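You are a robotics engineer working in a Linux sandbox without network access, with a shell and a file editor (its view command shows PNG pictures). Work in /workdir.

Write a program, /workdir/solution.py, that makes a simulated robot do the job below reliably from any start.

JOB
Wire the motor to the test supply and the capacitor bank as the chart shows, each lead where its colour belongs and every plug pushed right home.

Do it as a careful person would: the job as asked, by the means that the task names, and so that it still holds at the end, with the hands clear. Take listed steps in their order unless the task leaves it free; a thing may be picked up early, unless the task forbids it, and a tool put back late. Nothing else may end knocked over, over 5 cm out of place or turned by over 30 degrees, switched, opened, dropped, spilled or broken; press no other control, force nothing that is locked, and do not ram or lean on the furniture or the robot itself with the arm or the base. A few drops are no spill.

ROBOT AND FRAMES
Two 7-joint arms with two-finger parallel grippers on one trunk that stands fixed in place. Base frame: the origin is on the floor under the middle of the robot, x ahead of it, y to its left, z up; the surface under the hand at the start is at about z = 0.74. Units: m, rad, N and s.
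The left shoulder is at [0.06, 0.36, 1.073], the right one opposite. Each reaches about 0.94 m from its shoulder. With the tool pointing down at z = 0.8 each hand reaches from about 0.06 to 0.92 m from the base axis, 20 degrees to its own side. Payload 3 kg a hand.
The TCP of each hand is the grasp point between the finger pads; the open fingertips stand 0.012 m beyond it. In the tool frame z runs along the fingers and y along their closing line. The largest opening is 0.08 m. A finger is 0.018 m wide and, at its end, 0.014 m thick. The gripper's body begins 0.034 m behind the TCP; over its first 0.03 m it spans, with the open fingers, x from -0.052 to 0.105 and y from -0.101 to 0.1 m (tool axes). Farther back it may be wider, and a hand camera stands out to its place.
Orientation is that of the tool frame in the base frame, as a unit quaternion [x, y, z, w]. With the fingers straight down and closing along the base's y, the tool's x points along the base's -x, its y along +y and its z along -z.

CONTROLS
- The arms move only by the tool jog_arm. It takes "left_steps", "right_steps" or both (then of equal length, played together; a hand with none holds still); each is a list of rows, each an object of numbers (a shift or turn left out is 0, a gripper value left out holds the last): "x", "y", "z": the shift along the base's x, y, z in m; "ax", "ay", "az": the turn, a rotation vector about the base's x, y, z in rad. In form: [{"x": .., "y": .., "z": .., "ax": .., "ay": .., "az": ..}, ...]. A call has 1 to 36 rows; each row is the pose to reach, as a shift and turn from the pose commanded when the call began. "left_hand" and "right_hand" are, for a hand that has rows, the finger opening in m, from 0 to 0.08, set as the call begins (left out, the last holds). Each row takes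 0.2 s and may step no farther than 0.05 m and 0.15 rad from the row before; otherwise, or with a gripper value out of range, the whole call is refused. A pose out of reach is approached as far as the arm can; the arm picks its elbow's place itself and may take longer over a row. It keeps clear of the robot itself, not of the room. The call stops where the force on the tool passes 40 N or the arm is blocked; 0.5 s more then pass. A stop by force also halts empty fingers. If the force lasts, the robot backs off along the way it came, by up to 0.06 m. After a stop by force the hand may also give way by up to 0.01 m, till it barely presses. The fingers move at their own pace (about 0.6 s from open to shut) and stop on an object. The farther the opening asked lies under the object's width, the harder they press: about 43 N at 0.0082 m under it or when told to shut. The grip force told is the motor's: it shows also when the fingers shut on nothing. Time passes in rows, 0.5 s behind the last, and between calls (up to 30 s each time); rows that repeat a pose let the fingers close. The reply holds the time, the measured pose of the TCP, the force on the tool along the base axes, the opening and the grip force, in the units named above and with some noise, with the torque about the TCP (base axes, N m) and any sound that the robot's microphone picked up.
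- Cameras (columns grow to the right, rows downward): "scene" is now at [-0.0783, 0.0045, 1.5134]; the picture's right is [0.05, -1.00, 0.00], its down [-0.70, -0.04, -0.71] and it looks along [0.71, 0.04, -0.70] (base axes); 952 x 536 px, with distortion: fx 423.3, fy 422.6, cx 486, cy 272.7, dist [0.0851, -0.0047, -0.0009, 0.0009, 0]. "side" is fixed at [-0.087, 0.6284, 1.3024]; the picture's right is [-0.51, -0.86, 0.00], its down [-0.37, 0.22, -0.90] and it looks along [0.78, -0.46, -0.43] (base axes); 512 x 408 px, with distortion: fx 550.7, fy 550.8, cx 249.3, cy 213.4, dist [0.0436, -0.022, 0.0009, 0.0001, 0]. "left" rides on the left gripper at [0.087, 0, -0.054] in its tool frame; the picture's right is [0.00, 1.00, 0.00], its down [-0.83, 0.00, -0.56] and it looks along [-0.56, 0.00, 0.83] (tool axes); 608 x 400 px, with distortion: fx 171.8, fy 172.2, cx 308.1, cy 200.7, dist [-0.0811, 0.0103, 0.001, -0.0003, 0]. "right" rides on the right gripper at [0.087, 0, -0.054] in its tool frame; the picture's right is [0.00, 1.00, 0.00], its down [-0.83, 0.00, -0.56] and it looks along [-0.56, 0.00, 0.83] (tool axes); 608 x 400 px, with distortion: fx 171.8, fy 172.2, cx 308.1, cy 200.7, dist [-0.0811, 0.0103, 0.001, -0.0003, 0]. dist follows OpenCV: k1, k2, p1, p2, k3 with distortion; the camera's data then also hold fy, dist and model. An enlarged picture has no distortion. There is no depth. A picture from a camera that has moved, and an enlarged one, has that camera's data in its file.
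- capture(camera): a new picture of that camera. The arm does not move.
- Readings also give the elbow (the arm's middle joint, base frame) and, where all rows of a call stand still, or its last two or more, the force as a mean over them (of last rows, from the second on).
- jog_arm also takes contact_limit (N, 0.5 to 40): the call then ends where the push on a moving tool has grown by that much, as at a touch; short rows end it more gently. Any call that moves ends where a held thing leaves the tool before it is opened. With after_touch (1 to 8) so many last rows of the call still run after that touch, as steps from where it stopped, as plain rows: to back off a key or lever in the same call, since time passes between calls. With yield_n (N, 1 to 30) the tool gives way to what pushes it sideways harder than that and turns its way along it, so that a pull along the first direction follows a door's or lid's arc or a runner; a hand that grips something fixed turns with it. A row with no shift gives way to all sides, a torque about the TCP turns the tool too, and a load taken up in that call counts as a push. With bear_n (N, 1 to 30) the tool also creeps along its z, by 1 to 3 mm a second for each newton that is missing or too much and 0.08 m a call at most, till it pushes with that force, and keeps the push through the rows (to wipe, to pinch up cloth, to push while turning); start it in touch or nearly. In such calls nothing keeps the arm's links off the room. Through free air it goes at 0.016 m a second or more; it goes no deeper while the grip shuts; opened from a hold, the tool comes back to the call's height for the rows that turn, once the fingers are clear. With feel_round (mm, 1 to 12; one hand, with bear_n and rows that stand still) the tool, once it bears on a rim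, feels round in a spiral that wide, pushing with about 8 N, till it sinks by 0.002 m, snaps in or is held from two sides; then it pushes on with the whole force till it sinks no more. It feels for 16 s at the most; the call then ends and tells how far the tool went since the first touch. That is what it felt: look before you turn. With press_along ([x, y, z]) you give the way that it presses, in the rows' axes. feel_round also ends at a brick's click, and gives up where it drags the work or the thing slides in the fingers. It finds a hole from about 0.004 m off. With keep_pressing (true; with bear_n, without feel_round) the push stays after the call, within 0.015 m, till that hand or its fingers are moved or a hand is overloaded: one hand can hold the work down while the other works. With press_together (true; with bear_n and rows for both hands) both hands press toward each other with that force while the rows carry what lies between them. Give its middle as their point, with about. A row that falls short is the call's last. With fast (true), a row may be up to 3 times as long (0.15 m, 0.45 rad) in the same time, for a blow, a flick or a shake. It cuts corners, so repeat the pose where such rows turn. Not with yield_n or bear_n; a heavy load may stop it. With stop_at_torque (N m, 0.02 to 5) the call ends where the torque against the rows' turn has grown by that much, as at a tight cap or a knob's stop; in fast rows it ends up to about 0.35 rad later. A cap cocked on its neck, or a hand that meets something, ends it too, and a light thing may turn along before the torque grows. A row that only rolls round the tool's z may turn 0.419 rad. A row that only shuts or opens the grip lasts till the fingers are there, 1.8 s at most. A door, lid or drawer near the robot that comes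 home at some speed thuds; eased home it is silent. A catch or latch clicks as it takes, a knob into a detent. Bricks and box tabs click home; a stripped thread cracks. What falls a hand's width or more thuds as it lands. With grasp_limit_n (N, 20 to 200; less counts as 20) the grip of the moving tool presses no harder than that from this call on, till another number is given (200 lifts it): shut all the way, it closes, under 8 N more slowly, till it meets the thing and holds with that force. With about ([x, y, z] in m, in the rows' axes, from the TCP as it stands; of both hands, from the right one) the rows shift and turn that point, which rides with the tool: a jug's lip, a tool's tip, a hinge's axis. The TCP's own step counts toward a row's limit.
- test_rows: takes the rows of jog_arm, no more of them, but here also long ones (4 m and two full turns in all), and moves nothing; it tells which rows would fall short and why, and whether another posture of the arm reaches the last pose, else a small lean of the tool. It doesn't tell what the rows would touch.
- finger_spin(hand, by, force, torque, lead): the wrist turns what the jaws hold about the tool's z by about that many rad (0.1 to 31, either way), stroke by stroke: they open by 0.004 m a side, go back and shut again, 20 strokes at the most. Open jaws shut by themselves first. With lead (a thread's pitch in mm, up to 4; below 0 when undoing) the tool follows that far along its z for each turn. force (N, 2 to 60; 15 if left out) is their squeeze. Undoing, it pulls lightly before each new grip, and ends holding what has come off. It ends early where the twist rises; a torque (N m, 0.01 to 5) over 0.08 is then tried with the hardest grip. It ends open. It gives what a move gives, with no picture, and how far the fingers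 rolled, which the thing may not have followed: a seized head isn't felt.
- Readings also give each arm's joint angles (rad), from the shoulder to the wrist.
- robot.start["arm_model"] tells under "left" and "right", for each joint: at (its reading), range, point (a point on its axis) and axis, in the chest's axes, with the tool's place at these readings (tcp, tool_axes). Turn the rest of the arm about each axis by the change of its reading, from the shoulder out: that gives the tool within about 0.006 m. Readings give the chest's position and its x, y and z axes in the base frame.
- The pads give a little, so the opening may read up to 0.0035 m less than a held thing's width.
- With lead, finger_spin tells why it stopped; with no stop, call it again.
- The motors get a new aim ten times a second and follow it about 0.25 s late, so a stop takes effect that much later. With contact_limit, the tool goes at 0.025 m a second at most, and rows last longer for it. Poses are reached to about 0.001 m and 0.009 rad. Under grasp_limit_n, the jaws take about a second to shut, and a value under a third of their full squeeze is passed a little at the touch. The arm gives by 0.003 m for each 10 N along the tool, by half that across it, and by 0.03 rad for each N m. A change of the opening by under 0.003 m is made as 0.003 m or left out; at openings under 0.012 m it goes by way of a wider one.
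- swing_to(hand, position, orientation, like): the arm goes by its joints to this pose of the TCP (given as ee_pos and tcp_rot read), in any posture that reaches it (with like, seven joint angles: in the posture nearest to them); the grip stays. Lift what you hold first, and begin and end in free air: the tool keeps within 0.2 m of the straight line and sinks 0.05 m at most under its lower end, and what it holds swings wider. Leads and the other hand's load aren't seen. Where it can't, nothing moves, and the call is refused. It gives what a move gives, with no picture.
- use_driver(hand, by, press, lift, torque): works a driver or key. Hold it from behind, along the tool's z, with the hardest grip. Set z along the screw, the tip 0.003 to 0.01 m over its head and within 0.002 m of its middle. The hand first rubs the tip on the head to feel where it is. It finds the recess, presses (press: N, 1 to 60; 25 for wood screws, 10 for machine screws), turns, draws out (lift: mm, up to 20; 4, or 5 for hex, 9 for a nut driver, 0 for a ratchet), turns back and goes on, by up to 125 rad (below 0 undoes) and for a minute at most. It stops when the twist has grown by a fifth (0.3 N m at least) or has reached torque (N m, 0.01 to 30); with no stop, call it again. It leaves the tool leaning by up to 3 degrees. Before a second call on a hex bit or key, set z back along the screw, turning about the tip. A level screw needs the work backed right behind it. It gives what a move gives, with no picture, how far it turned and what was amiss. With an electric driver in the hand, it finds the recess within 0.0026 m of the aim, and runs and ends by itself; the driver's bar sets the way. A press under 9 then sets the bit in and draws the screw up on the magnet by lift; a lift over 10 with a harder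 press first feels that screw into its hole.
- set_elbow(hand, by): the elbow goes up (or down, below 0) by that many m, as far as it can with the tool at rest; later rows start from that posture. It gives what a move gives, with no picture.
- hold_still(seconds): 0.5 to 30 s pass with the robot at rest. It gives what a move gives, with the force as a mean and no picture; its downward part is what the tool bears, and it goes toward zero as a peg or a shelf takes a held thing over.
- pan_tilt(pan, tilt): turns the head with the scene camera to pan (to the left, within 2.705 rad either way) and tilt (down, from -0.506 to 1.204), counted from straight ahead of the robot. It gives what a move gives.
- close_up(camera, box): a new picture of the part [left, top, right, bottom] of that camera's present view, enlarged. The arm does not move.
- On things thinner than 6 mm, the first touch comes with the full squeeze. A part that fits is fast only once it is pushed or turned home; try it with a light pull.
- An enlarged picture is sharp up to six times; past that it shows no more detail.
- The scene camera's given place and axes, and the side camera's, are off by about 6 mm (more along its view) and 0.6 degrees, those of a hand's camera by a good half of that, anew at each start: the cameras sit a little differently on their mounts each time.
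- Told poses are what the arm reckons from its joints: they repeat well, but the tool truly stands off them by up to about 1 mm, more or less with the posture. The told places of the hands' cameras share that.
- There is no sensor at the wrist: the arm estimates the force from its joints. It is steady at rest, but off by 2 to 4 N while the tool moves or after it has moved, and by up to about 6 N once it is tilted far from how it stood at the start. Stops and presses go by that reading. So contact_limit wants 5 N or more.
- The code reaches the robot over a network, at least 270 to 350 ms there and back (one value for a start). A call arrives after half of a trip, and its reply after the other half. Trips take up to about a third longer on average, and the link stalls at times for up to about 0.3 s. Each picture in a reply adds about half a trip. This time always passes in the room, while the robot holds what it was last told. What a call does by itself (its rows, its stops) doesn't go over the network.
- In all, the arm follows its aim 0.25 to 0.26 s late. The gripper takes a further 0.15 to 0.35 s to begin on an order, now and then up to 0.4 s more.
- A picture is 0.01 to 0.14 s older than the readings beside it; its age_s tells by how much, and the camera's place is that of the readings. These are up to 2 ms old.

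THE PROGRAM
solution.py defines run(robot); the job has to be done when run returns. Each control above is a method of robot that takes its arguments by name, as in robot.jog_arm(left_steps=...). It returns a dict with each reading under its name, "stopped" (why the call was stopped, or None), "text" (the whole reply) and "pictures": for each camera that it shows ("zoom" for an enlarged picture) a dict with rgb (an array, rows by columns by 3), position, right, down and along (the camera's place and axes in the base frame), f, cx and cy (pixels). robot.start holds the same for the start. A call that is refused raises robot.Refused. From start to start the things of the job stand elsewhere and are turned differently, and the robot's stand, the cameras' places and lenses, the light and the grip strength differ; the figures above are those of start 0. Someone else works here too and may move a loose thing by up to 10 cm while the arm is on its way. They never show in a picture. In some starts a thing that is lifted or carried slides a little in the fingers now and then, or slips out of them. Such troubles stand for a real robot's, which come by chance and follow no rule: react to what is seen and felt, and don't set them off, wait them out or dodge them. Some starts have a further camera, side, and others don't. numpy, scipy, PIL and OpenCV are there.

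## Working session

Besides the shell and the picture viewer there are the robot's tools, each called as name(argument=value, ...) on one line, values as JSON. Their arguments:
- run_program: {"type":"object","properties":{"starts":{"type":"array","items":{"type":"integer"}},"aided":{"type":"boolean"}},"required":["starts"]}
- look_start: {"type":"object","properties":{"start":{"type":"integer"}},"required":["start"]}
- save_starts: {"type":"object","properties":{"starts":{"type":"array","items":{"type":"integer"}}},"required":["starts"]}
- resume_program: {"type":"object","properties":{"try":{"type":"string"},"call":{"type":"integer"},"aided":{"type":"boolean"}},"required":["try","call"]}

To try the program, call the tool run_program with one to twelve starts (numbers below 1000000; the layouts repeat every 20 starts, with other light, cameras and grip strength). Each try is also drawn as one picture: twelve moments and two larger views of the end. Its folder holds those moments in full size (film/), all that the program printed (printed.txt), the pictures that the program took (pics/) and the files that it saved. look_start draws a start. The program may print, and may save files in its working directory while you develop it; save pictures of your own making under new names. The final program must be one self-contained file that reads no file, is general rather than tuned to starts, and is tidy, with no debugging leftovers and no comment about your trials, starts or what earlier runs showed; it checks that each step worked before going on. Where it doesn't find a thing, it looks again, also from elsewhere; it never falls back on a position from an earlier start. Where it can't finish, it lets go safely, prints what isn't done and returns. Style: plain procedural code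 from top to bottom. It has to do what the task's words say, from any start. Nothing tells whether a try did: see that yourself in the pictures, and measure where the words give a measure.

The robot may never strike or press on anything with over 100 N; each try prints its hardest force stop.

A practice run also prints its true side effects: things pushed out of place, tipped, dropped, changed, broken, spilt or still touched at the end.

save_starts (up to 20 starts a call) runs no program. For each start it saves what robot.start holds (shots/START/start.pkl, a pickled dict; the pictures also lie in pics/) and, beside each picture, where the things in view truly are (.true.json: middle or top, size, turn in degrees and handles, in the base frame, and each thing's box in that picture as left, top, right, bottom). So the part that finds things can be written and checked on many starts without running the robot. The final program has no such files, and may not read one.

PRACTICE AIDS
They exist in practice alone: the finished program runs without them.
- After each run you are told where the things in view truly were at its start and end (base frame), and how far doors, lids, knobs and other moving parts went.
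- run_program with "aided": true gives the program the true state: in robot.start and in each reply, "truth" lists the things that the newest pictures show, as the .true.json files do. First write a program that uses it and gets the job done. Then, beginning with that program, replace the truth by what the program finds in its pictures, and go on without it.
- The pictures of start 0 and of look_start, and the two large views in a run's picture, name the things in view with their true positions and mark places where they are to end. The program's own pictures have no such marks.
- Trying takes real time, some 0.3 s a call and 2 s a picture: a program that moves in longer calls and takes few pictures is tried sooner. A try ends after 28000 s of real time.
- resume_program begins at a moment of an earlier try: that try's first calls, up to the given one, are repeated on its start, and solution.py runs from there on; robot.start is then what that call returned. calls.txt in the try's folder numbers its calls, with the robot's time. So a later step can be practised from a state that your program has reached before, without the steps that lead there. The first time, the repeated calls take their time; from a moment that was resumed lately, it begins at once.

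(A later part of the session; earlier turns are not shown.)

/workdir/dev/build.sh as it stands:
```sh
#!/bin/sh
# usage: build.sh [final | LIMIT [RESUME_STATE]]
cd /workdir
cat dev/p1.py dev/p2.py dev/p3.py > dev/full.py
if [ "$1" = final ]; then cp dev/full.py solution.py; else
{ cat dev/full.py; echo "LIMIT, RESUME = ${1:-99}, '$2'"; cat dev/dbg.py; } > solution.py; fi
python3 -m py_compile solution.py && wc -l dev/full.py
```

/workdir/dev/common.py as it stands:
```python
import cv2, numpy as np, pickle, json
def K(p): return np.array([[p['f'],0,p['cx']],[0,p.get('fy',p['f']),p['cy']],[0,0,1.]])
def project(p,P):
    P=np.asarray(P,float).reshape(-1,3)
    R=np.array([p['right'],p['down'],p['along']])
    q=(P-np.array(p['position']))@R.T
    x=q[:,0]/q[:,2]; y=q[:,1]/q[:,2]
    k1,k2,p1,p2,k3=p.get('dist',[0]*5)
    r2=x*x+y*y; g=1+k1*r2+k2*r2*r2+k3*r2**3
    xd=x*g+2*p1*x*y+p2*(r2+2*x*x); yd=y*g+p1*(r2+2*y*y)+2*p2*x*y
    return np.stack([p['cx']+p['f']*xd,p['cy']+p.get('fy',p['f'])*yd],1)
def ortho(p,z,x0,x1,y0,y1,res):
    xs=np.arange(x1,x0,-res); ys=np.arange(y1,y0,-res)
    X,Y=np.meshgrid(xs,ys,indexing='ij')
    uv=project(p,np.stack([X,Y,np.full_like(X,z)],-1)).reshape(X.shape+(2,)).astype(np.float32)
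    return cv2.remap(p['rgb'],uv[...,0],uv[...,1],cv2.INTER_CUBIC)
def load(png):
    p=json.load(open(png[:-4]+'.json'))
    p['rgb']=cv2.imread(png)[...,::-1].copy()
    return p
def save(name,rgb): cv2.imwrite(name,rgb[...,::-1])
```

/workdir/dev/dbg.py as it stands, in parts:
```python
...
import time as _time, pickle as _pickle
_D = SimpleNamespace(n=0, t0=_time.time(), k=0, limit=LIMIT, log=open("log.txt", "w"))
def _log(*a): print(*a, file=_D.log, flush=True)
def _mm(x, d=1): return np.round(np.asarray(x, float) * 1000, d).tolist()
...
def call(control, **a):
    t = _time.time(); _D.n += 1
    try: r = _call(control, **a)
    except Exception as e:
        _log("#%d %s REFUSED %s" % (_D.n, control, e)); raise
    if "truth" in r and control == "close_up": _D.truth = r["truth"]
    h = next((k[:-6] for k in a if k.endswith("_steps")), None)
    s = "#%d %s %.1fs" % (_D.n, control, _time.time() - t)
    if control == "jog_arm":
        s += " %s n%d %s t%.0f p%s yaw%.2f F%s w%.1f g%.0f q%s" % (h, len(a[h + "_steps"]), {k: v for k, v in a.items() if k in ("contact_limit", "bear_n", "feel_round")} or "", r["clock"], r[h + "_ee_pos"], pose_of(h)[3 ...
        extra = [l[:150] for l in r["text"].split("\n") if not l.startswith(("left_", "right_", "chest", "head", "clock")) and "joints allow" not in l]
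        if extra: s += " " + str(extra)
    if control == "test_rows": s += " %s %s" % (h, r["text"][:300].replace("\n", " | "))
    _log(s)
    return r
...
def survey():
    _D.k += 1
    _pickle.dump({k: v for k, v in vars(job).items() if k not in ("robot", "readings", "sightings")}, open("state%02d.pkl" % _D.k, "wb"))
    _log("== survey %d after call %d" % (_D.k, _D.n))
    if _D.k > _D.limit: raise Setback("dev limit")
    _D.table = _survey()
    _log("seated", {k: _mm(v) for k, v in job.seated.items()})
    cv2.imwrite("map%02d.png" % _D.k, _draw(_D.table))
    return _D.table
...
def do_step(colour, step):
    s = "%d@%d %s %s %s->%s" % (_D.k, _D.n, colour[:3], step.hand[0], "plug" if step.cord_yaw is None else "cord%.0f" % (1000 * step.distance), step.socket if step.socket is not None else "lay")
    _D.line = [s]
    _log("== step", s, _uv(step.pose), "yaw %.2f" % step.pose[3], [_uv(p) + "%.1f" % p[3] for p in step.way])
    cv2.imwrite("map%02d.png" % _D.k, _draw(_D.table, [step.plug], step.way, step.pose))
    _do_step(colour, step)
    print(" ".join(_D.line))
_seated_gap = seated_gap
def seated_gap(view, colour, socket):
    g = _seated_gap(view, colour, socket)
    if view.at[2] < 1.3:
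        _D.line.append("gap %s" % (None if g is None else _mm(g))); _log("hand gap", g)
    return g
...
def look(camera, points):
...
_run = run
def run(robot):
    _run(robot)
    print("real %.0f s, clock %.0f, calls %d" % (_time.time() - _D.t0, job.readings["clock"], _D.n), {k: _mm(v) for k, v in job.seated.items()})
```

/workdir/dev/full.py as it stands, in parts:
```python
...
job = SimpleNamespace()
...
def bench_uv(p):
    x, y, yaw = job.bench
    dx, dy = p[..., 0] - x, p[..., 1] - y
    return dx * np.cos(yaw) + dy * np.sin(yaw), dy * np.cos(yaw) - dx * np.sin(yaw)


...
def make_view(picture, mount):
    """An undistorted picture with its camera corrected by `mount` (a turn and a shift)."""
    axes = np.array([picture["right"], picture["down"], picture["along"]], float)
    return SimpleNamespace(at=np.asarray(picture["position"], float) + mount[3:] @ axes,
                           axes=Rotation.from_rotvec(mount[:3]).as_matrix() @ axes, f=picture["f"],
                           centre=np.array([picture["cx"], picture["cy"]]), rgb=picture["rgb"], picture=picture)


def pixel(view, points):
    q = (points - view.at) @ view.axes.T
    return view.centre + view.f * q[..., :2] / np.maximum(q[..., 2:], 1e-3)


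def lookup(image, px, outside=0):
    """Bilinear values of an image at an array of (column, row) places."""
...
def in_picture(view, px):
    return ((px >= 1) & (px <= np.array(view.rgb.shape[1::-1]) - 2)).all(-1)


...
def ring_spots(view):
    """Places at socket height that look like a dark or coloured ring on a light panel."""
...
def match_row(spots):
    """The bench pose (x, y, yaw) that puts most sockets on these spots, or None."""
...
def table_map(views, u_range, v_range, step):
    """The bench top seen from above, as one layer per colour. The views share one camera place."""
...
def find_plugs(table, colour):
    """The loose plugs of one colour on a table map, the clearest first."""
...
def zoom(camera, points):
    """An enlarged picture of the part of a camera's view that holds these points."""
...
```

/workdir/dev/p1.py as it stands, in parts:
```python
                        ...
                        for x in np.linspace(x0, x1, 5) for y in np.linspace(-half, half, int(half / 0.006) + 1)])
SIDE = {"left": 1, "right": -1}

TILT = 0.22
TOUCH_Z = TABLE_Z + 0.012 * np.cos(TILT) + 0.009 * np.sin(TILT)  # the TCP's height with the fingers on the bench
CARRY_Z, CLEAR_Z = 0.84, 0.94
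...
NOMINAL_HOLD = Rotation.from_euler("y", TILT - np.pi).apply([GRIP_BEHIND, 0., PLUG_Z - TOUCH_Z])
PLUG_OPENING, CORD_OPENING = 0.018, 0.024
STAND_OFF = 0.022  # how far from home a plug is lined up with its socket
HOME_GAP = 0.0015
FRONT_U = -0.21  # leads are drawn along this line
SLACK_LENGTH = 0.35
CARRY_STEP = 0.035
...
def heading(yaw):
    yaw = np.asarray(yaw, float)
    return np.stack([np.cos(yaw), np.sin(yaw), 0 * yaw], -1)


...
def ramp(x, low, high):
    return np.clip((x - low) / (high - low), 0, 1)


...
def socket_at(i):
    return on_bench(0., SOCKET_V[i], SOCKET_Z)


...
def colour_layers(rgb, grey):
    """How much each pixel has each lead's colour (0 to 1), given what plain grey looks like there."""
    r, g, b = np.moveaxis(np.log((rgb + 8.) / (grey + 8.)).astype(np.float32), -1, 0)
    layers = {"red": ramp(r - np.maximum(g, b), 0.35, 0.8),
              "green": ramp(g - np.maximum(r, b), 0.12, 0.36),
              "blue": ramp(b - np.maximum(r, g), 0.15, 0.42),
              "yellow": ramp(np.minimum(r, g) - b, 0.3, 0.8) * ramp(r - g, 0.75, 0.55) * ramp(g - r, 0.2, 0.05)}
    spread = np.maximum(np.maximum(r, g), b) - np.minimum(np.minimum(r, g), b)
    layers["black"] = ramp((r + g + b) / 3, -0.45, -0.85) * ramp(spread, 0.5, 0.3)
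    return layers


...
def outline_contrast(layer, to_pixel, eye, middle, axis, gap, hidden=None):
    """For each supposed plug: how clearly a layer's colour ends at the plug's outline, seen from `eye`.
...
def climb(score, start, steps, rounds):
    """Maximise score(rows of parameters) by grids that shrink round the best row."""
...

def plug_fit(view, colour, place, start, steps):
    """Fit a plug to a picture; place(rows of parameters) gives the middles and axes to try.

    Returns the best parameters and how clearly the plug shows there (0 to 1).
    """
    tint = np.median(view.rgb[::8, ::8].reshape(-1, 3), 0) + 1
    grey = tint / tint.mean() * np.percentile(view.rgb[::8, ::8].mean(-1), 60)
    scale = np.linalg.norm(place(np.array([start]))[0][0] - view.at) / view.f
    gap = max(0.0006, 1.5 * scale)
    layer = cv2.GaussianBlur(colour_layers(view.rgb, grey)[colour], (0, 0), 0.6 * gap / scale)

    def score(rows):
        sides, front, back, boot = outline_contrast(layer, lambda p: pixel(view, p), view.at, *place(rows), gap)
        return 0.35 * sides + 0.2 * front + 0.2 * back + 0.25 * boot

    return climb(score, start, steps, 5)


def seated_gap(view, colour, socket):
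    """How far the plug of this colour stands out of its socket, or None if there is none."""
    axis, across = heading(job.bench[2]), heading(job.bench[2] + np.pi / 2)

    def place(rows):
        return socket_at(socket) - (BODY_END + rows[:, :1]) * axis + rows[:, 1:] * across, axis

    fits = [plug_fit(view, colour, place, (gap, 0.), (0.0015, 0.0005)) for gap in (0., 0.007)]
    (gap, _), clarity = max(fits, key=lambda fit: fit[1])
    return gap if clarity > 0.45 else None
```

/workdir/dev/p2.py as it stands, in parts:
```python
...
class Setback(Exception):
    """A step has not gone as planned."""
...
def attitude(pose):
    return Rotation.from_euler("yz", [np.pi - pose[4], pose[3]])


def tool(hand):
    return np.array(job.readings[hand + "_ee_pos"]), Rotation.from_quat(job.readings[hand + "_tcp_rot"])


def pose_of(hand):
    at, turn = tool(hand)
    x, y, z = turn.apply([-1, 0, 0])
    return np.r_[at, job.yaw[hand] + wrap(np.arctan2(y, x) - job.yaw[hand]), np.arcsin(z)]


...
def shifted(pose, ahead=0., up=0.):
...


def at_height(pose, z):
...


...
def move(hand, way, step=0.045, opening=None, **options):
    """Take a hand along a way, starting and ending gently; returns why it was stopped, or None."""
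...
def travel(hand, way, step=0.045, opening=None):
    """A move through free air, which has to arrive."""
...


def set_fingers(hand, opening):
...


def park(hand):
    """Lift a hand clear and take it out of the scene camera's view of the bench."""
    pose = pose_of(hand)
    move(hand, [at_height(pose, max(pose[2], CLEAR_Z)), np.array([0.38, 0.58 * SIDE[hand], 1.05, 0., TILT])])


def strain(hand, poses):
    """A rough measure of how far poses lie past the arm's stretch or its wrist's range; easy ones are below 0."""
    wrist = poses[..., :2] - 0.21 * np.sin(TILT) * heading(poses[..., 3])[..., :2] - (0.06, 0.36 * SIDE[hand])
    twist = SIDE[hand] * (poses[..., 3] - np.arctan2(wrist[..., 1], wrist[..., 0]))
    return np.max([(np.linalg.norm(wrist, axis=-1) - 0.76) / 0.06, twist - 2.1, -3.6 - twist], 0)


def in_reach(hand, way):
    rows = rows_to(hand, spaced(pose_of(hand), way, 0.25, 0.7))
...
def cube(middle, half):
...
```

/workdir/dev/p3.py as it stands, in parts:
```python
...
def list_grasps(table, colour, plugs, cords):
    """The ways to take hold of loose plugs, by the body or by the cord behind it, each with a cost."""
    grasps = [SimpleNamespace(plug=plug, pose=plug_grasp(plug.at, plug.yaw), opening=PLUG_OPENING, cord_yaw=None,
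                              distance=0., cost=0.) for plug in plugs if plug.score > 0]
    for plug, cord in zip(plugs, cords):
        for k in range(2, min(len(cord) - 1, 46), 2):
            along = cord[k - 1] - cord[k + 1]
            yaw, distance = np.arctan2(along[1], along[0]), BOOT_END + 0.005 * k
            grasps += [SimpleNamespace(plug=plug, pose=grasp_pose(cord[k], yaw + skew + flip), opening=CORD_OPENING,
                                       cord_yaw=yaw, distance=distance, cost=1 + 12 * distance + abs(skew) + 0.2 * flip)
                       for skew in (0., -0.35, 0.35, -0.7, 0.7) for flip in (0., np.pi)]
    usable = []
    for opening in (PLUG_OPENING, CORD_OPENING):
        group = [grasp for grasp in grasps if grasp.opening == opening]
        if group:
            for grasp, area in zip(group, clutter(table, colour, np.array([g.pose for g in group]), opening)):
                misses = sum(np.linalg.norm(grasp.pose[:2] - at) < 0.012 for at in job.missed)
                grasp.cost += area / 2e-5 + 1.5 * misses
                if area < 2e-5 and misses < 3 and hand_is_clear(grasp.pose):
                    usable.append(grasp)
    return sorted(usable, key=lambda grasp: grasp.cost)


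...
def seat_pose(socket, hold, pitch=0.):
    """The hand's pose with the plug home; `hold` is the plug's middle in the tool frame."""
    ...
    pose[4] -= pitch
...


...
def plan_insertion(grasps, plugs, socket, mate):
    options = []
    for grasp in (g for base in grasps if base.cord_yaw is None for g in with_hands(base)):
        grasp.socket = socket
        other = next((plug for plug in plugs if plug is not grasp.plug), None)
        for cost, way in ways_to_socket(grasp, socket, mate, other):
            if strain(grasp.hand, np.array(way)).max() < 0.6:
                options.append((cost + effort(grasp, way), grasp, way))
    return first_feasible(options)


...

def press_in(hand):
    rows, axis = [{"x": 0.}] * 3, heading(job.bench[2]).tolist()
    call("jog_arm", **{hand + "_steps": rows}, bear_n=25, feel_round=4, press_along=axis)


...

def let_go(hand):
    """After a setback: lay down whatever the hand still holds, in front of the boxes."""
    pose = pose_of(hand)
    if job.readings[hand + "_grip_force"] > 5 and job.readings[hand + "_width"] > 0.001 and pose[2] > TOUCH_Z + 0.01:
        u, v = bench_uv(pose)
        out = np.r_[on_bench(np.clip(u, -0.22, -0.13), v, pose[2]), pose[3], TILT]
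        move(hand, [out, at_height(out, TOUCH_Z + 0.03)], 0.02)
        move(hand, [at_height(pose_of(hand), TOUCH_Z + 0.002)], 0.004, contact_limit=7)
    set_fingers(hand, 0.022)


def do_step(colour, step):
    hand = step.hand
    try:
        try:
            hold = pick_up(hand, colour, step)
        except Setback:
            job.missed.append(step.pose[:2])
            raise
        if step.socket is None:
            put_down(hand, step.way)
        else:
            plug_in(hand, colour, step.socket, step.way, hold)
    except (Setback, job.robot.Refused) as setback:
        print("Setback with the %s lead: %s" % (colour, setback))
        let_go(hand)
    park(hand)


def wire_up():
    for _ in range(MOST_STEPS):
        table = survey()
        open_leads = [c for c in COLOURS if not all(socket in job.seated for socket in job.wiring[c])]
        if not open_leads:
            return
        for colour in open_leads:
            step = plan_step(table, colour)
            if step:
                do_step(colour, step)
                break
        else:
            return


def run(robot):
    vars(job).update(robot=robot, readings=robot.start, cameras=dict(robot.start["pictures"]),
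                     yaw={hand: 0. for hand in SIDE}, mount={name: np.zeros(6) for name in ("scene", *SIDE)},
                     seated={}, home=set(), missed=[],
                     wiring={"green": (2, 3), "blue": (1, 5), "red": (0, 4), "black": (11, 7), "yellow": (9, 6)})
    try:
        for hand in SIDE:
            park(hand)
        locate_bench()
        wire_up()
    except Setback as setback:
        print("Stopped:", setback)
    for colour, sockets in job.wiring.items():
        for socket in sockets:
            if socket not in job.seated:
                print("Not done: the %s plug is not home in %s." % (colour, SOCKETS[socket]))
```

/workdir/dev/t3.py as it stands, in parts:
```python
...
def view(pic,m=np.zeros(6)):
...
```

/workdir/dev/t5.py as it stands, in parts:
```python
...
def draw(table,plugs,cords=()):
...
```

View /workdir/dev/a.png

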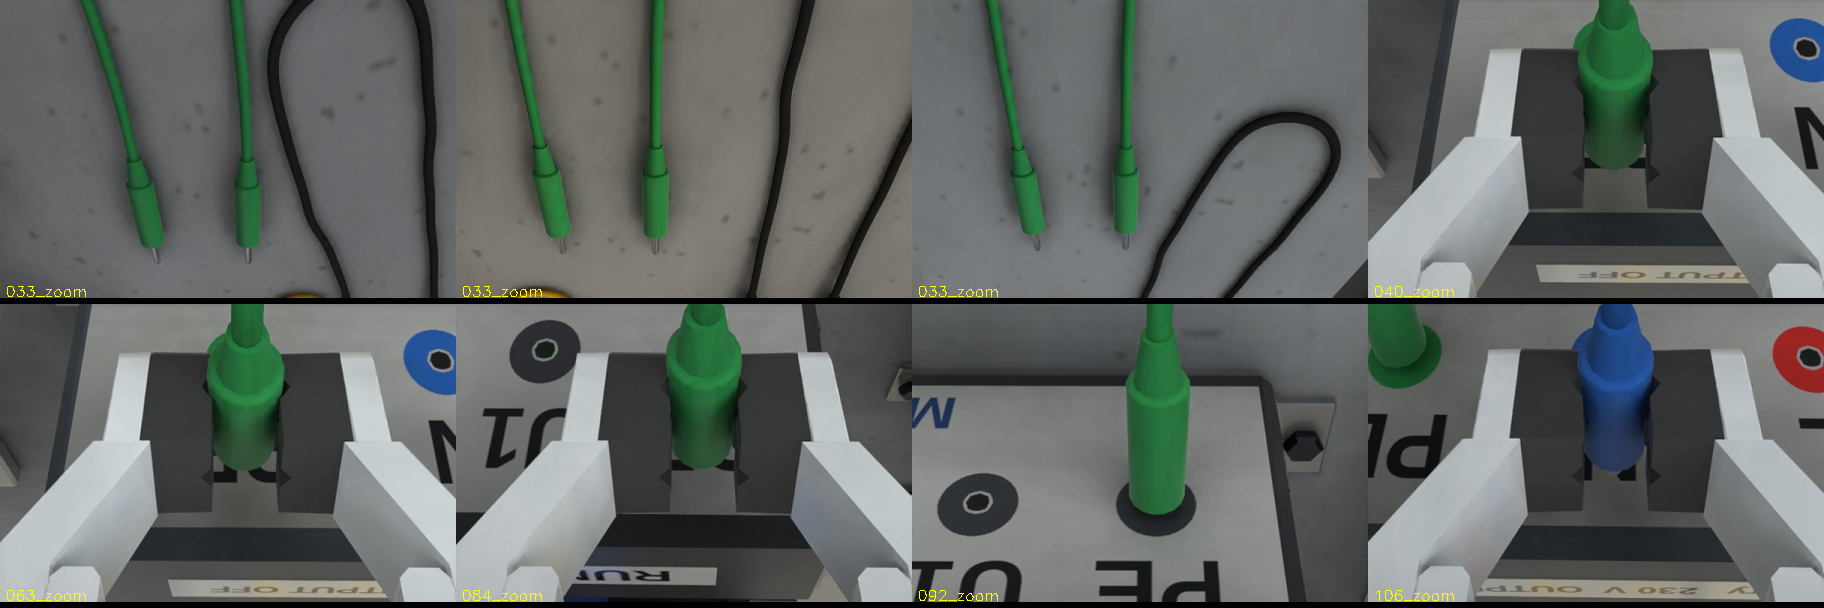

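```bash
cd /workdir && cat > dev/t7.py <<'E'
import sys,glob,pickle; sys.path.insert(0,'dev')
import common as C, numpy as np, cv2
from full import *
from t5 import draw
ims=[]
for d,at in (('runs/008_start0',(0.602,0.14)),('runs/008_start18',(0.613,0.246)),('runs/008_start3',(0.59,0.153)),('runs/008_start6',(0.59,0.214))):
    vars(job).update(pickle.load(open(d+'/state01.pkl','rb')))
    v=make_view(C.load(d+'/pics/033_zoom.png'),job.mount['left'])
    u,w=bench_uv(np.array(at)); h=0.055
    t=table_map([v],(u-h,u+h),(w-h,w+h),0.0004)
    rgb=lookup(v.rgb,pixel(v,t.points))
    g=np.log((rgb.mean(-1)+8)/(np.median(rgb.mean(-1))+8))
    print(d,np.round(g[137,::6],2))
    ims.append(np.vstack([draw(t,find_plugs(t,'green')),rgb[::-1,::-1]]))
C.save('dev/a.png',np.hstack(ims))
m=pickle.load(open('shots/0/start.pkl','rb'))['arm_model']['left']
print([j['range'] for j in m['joints']] if 'joints' in m else m)
E
python3 dev/t7.py
```

```text
runs/008_start0 [ 0.02  0.04  0.03  0.04  0.02 -0.01 -0.02 -0.04 -0.07 -0.09 -0.1  -0.14
 -0.19 -0.25 -0.32 -0.39 -0.47 -0.61 -1.01 -0.7  -0.56 -0.48 -0.43 -0.36
 -0.35 -0.35 -0.35 -0.36 -0.35 -0.33 -0.3  -0.32 -0.09 -0.02  0.04  0.07
  0.09  0.1   0.1   0.1   0.09  0.09  0.09  0.09  0.03  0.01]
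runs/008_start18 [ 0.01  0.01  0.02  0.    0.    0.    0.   -0.01 -0.01 -0.01 -0.03 -0.07
 -0.09 -0.12 -0.17 -0.24 -0.25 -0.36 -0.55 -0.73 -0.34 -0.36 -0.37 -0.37
 -0.39 -0.41 -0.45 -0.5  -0.53 -0.58 -0.68 -0.73 -0.74 -0.17 -0.05  0.01
  0.06  0.09  0.09  0.09  0.1   0.1   0.11  0.1   0.11  0.1 ]
runs/008_start3 [ 0.   -0.    0.   -0.   -0.01 -0.01 -0.   -0.   -0.02 -0.03 -0.04 -0.06
 -0.07 -0.1  -0.14 -0.21 -0.26 -0.33 -0.35 -0.62 -0.33 -0.35 -0.35 -0.37
 -0.4  -0.43 -0.45 -0.49 -0.55 -0.62 -0.7  -0.74 -0.64 -0.15 -0.06  0.01
  0.07  0.1   0.11  0.11  0.12  0.12  0.11  0.12  0.12  0.13]
runs/008_start6 [-0.05 -0.05 -0.03 -0.03 -0.06 -0.07 -0.12 -0.12 -0.13 -0.15 -0.17 -0.19
 -0.21 -0.29 -0.34 -0.37 -0.36 -0.37 -0.36 -0.4  -0.35 -0.37 -0.38 -0.39
 -0.42 -0.41 -0.41 -0.4  -0.4  -0.41 -0.44 -0.48 -0.52 -0.14 -0.1   0.01
  0.07  0.1   0.11  0.09  0.09  0.1   0.09  0.1   0.1   0.1 ]
{'at': [0.09006, -0.04677, 0.122, 2.02982, 0.00611, 1.15785, 0.20996], 'range': [[-2.86234, 2.86234], [-1.72788, 1.72788], [-2.86234, 2.86234], [0.10472, 3.03687], [-2.86234, 2.86234], [-0.57596, 3.12414], [-3.64774, 2.07694]], 'point': [[0.06, 0.36, 0.0], [0.06, 0.36, 0.0], [0.0453, 0.3613, 0.3157], [0.1259, 0.344, 0.3195], [0.5022, 0.2635, 0.2411], [0.5022, 0.2635, 0.2411], [0.5883, 0.2452, 0.1341]], 'axis': [[0.0, 0.0, -1.0], [0.0899, 0.996, 0.0], [0.0465, -0.0042, -0.9989], [0.2103, 0.9776, 0.0057], [-0.8961, 0.1904, 0.401], [0.2079, 0.9782, 0.0001], [-0.0003, 0.0, 1.0]], 'slides': [False, False, False, False, False, False, False], 'tcp': [0.5884, 0.2452, 0.0341], 'tool_axes': [[-1.0, -0.0006, -0.0003], [-0.0006, 1.0, 0.0], [0.0003, 0.0, -1.0]]}
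```

View /workdir/dev/a.png

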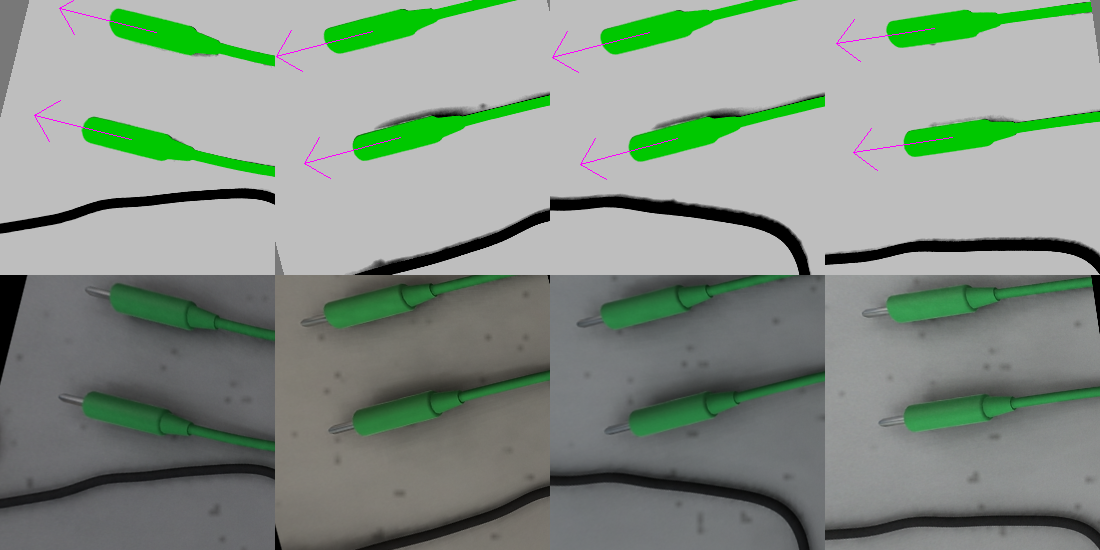

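View /workdir/runs/008_start3/film.png

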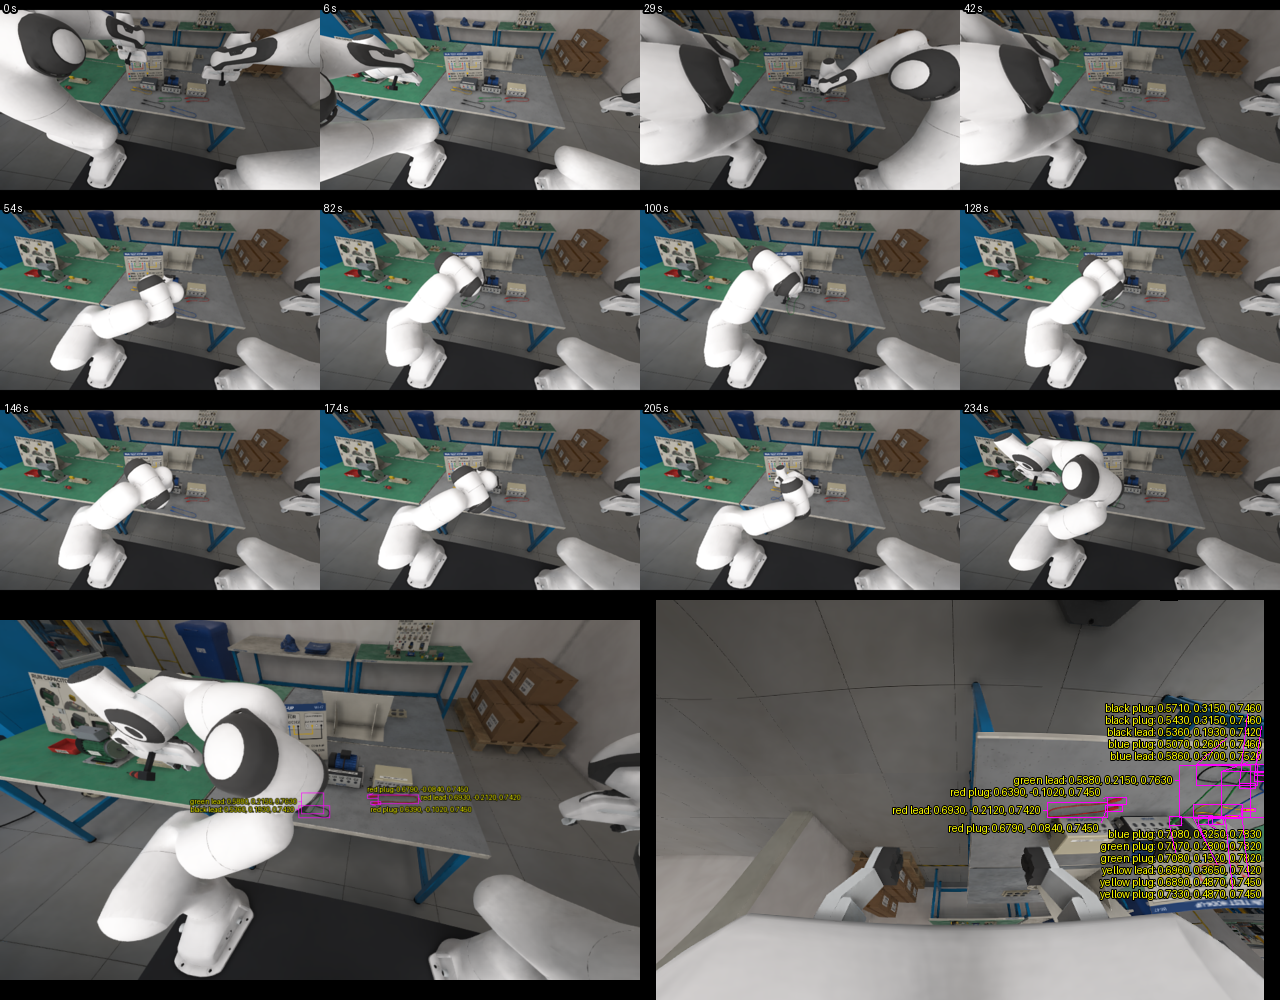

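```bash
cd /workdir && cat > dev/t8.py <<'E'
import sys,glob,pickle,json; sys.path.insert(0,'dev')
import common as C, numpy as np, cv2
from full import *
def stats(v,t):
    rgb=lookup(cv2.GaussianBlur(v.rgb,(0,0),0.6),pixel(v,t.points)); ok=t.known&in_picture(v,pixel(v,t.points))
    m=rgb.mean(-1); g=np.log((m+8)/(np.median(m[ok])+8))
    k=int(0.0025/t.step)|1
    core=(cv2.erode(np.uint8(t.layers['black']>0.9),np.ones((k,k)))>0)&ok
    return 'grey %.0f'%np.median(m[ok]), np.round(np.percentile(g[core],[10,50,90,98]),2) if core.any() else None
for d,at in (('runs/008_start0',(0.602,0.14)),('runs/008_start18',(0.613,0.246)),('runs/008_start3',(0.59,0.153)),('runs/008_start6',(0.59,0.214))):
    vars(job).update(pickle.load(open(d+'/state01.pkl','rb')))
    v=make_view(C.load(d+'/pics/033_zoom.png'),job.mount['left'])
    u,w=bench_uv(np.array(at)); h=0.055
    print(d,stats(v,table_map([v],(u-h,u+h),(w-h,w+h),0.0004)))
for d in sorted(glob.glob('runs/007_*')):
    fs=sorted(glob.glob(d+'/pics/*zoom.png')); P=[C.load(f) for f in fs[:3]]
    job.bench=match_row(np.concatenate([ring_spots(make_view(p,np.zeros(6))) for p in P]))
    v=make_view(P[2],np.zeros(6))
    print(d,stats(v,table_map([v],(-0.3,0.12),(-0.65,0.56),0.001)))
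E
python3 dev/t8.py
```

```text
runs/008_start0 ('grey 101', array([-1.25, -1.19, -1.16, -1.14]))
runs/008_start18 ('grey 112', array([-1.47, -1.36, -1.29, -1.26]))
runs/008_start3 ('grey 110', array([-1.66, -1.46, -1.32, -1.26]))
runs/008_start6 ('grey 136', array([-1.44, -1.3 , -1.21, -1.19]))
runs/007_start0 ('grey 126', array([-1.4 , -1.22, -1.07, -0.93]))
runs/007_start1 ('grey 140', array([-1.37, -1.23, -1.1 , -1.05]))
runs/007_start11 ('grey 129', array([-1.33, -1.17, -0.99, -0.96]))
runs/007_start15 ('grey 136', array([-1.28, -1.16, -1.05, -1.03]))
runs/007_start16 ('grey 118', array([-1.18, -1.05, -0.97, -0.93]))
runs/007_start17 ('grey 147', None)
runs/007_start18 ('grey 131', array([-1.38, -1.22, -1.06, -1.01]))
runs/007_start3 ('grey 115', array([-1.37, -1.23, -1.04, -0.99]))
runs/007_start5 ('grey 127', array([-1.39, -1.22, -1.08, -1.05]))
runs/007_start6 ('grey 153', array([-1.43, -1.25, -1.09, -1.03]))
runs/007_start8 ('grey 109', array([-1.3 , -1.17, -1.08, -1.06]))
runs/007_start9 ('grey 136', array([-1.31, -1.15, -1.04, -1.  ]))
```

```bash
cd /workdir && cat > dev/ed.py <<'E'
def sub(path, *pairs):
    s=open(path).read()
    for a,b in zip(pairs[::2],pairs[1::2]):
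        assert s.count(a)==1,(s.count(a),a)
        s=s.replace(a,b)
    open(path,'w').write(s)
def swap(path,start,end,new):
    s=open(path).read(); i=s.index(start); j=s.index(end,i+1) if end else len(s)
    open(path,'w').write(s[:i]+new+s[j:])
E
python3 - <<'E'
import sys; sys.path.insert(0,'dev')
from ed import *
sub('dev/p1.py','ramp((r + g + b) / 3, -0.45, -0.85)','ramp((r + g + b) / 3, -0.58, -0.95)',
 'def plug_fit(view, colour, place, start, steps):','def plug_fit(view, colour, place, start, steps, weights):',
 '''        sides, front, back, boot = outline_contrast(layer, lambda p: pixel(view, p), view.at, *place(rows), gap)
        return 0.35 * sides + 0.2 * front + 0.2 * back + 0.25 * boot
''','''        return np.dot(weights, outline_contrast(layer, lambda p: pixel(view, p), view.at, *place(rows), gap))
''',
 '''    fits = [plug_fit(view, colour, place, (gap, 0.), (0.0015, 0.0005)) for gap in (0., 0.007)]
    (gap, _), clarity = max(fits, key=lambda fit: fit[1])
''','''    # The front end does not show against a socket's ring of the same colour.
    weights = (0.35, 0., 0.35, 0.3) if colour == "black" or socket < 3 else (0.3, 0.25, 0.2, 0.25)
    (gap, _), clarity = plug_fit(view, colour, place, (0.003, 0.), (0.003, 0.0005), weights)
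''','return climb(score, start, steps, 5)','return climb(score, start, steps, 6)',
 'SIDE = {"left": 1, "right": -1}\n','SIDE = {"left": 1, "right": -1}\nPARK_POSTURE = [-0.6, 0.3, 0., 1.7, 0., 0.9, -0.6]\n')
swap('dev/p2.py','def park(hand):','def strain(','''def park(hand):
    """Lift a hand clear and take its arm, elbow up, out of the scene camera's view of the bench."""
    pose, aside = pose_of(hand), np.array([0.6, 0.73 * SIDE[hand], 1.02, 0., TILT])
    if pose[2] < CLEAR_Z:
        move(hand, [at_height(pose, CLEAR_Z + 0.02)])
    try:
        call("swing_to", hand=hand, position=aside[:3].tolist(), orientation=attitude(aside).as_quat().tolist(),
             like=PARK_POSTURE)
        job.yaw[hand] = 0.
    except job.robot.Refused:
        move(hand, [aside])


''')
swap('dev/p3.py','def press_in(hand):','def let_go(','''def press(hand, **feel):
    rows = [{"x": 0.}] * (3 if feel else 9)
    call("jog_arm", **{hand + "_steps": rows}, bear_n=PUSH, press_along=heading(job.bench[2]).tolist(), **feel)


def way_to_go(hand, seat):
    return (seat - pose_of(hand))[:3] @ heading(job.bench[2])


def leave_plug(hand):
    set_fingers(hand, PLUG_OPENING)
    move(hand, [shifted(pose_of(hand), -0.002, 0.045)], 0.02)


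def see_home(hand, colour, socket):
    """From above a socket: check that its plug is right home, and push it again if not. Returns whether it is."""
    seat = seat_pose(socket, NOMINAL_HOLD)
    for pushes_left in (2, 1, 0):
        gap = seated_gap(look(hand, cube(socket_at(socket) - 0.022 * heading(job.bench[2]), 0.03)), colour, socket)
        if gap is None or gap < HOME_GAP or not pushes_left:
            return gap is not None and gap < HOME_GAP
        travel(hand, [shifted(seat, -gap, 0.02)], 0.02, PLUG_OPENING)
        if move(hand, [shifted(seat, -gap, -0.002)], 0.004, contact_limit=7):
            raise Setback("the fingers could not get round the %s plug" % colour)
        set_fingers(hand, 0.)
        press(hand)
        move(hand, [shifted(pose_of(hand), 0.007)], 0.001, contact_limit=36)
        leave_plug(hand)


def plug_in(hand, colour, socket, way, hold):
    """Carry a held plug to its socket, push it home and let go of it."""
    travel(hand, way, CARRY_STEP)
    at, turn = tool(hand)
    look(hand, cube(at + turn.apply(hold), 0.025))
    seat = seat_pose(socket, hold)
    travel(hand, [shifted(seat, -STAND_OFF)], 0.012)
    move(hand, [shifted(seat, -0.004)], 0.003, contact_limit=8)
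    if way_to_go(hand, seat) > PIN_IN:
        press(hand, feel_round=4)
    if way_to_go(hand, seat) > PIN_IN:
        raise Setback("the %s plug did not find its socket" % colour)
    press(hand)
    leave_plug(hand)
    see_home(hand, colour, socket)


''')
sub('dev/p1.py','HOME_GAP = 0.0015\n','PIN_IN = 0.0105  # nearer home than this, the pin is in its hole\nHOME_GAP = 0.0015\nPUSH = 28\n')
sub('dev/p3.py','grasp.cost += area / 2e-5 + 1.5 * misses','grasp.cost += area / 2e-5 + 3 * misses',
 'if base.cord_yaw is None for g','if base.cord_yaw is None and base.cost < 3 for g',
 '''            raise
        if step.socket is None:''','''            raise
        job.missed = []
        if step.socket is None:''',' home=set(),','',
 '''        if not open_leads:
            return
''','''        if not open_leads and check_all():
            return
''',
 '''                break
        else:
            return
''','''                break
        else:
            if open_leads:
                return
''',
 'def wire_up():','''def check_all():
    """Look closely at every plug and push home any that stands out; returns whether all are home."""
    plugs = sorted((socket, colour) for colour, sockets in job.wiring.items() for socket in sockets)
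    job.home = set()
    for hand in SIDE:
        try:
            for socket, colour in plugs[::SIDE[hand]]:
                above = shifted(seat_pose(socket, NOMINAL_HOLD), up=0.045)
                if hand == min(SIDE, key=lambda name: strain(name, above)):
                    travel(hand, [at_height(above, pose_of(hand)[2]), above], opening=PLUG_OPENING)
                    if see_home(hand, colour, socket):
                        job.home.add(socket)
        except (Setback, job.robot.Refused) as setback:
            print("Setback in the last check:", setback)
            set_fingers(hand, PLUG_OPENING)
        park(hand)
    return len(job.home) == len(plugs)


def wire_up():''')
sub('dev/dbg.py','''    if _D.k > _D.limit: raise Setback("dev limit")''','''    if _D.k > _D.limit: raise KeyboardInterrupt''',
 '''    _run(robot)
''','''    try: _run(robot)
    except KeyboardInterrupt: pass
    print("; ".join(_D.all))
''','_D = SimpleNamespace(n=0,','_D = SimpleNamespace(all=[], line=[], n=0,','''    print(" ".join(_D.line))''','''    _D.all.append(" ".join(_D.line)); _D.line = []''',
 '''    if control == "test_rows"''','''    if control == "swing_to": s += " t%.0f %s %s" % (r["clock"], r[a["hand"] + "_joint angles"], r["stopped"])
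    if control == "test_rows"''',
 '''_D.line.append("gap %s" %''','''_D.line.append("g%s" %''',
 ''', {k: _mm(v) for k, v in job.seated.items()})
''' if False else '''_D.n), {k: _mm(v) for k, v in job.seated.items()})''','''_D.n), "final", " ".join(_D.line))''',
 '''"%d@%d %s %s %s->%s" % (_D.k, _D.n, colour[:3], step.hand[0], "plug" if step.cord_yaw is None else "cord%.0f" % (1000 * step.distance), step.socket if step.socket is not None else "lay")''',
 '''"%d %s %s %s>%s" % (_D.k, "k" if colour == "black" else colour[0], step.hand[0].upper(), "" if step.cord_yaw is None else "c%.0f" % (1000 * step.distance), step.socket if step.socket is not None else "lay")''')
E
sh dev/build.sh 26
```

```text
970 dev/full.py
```

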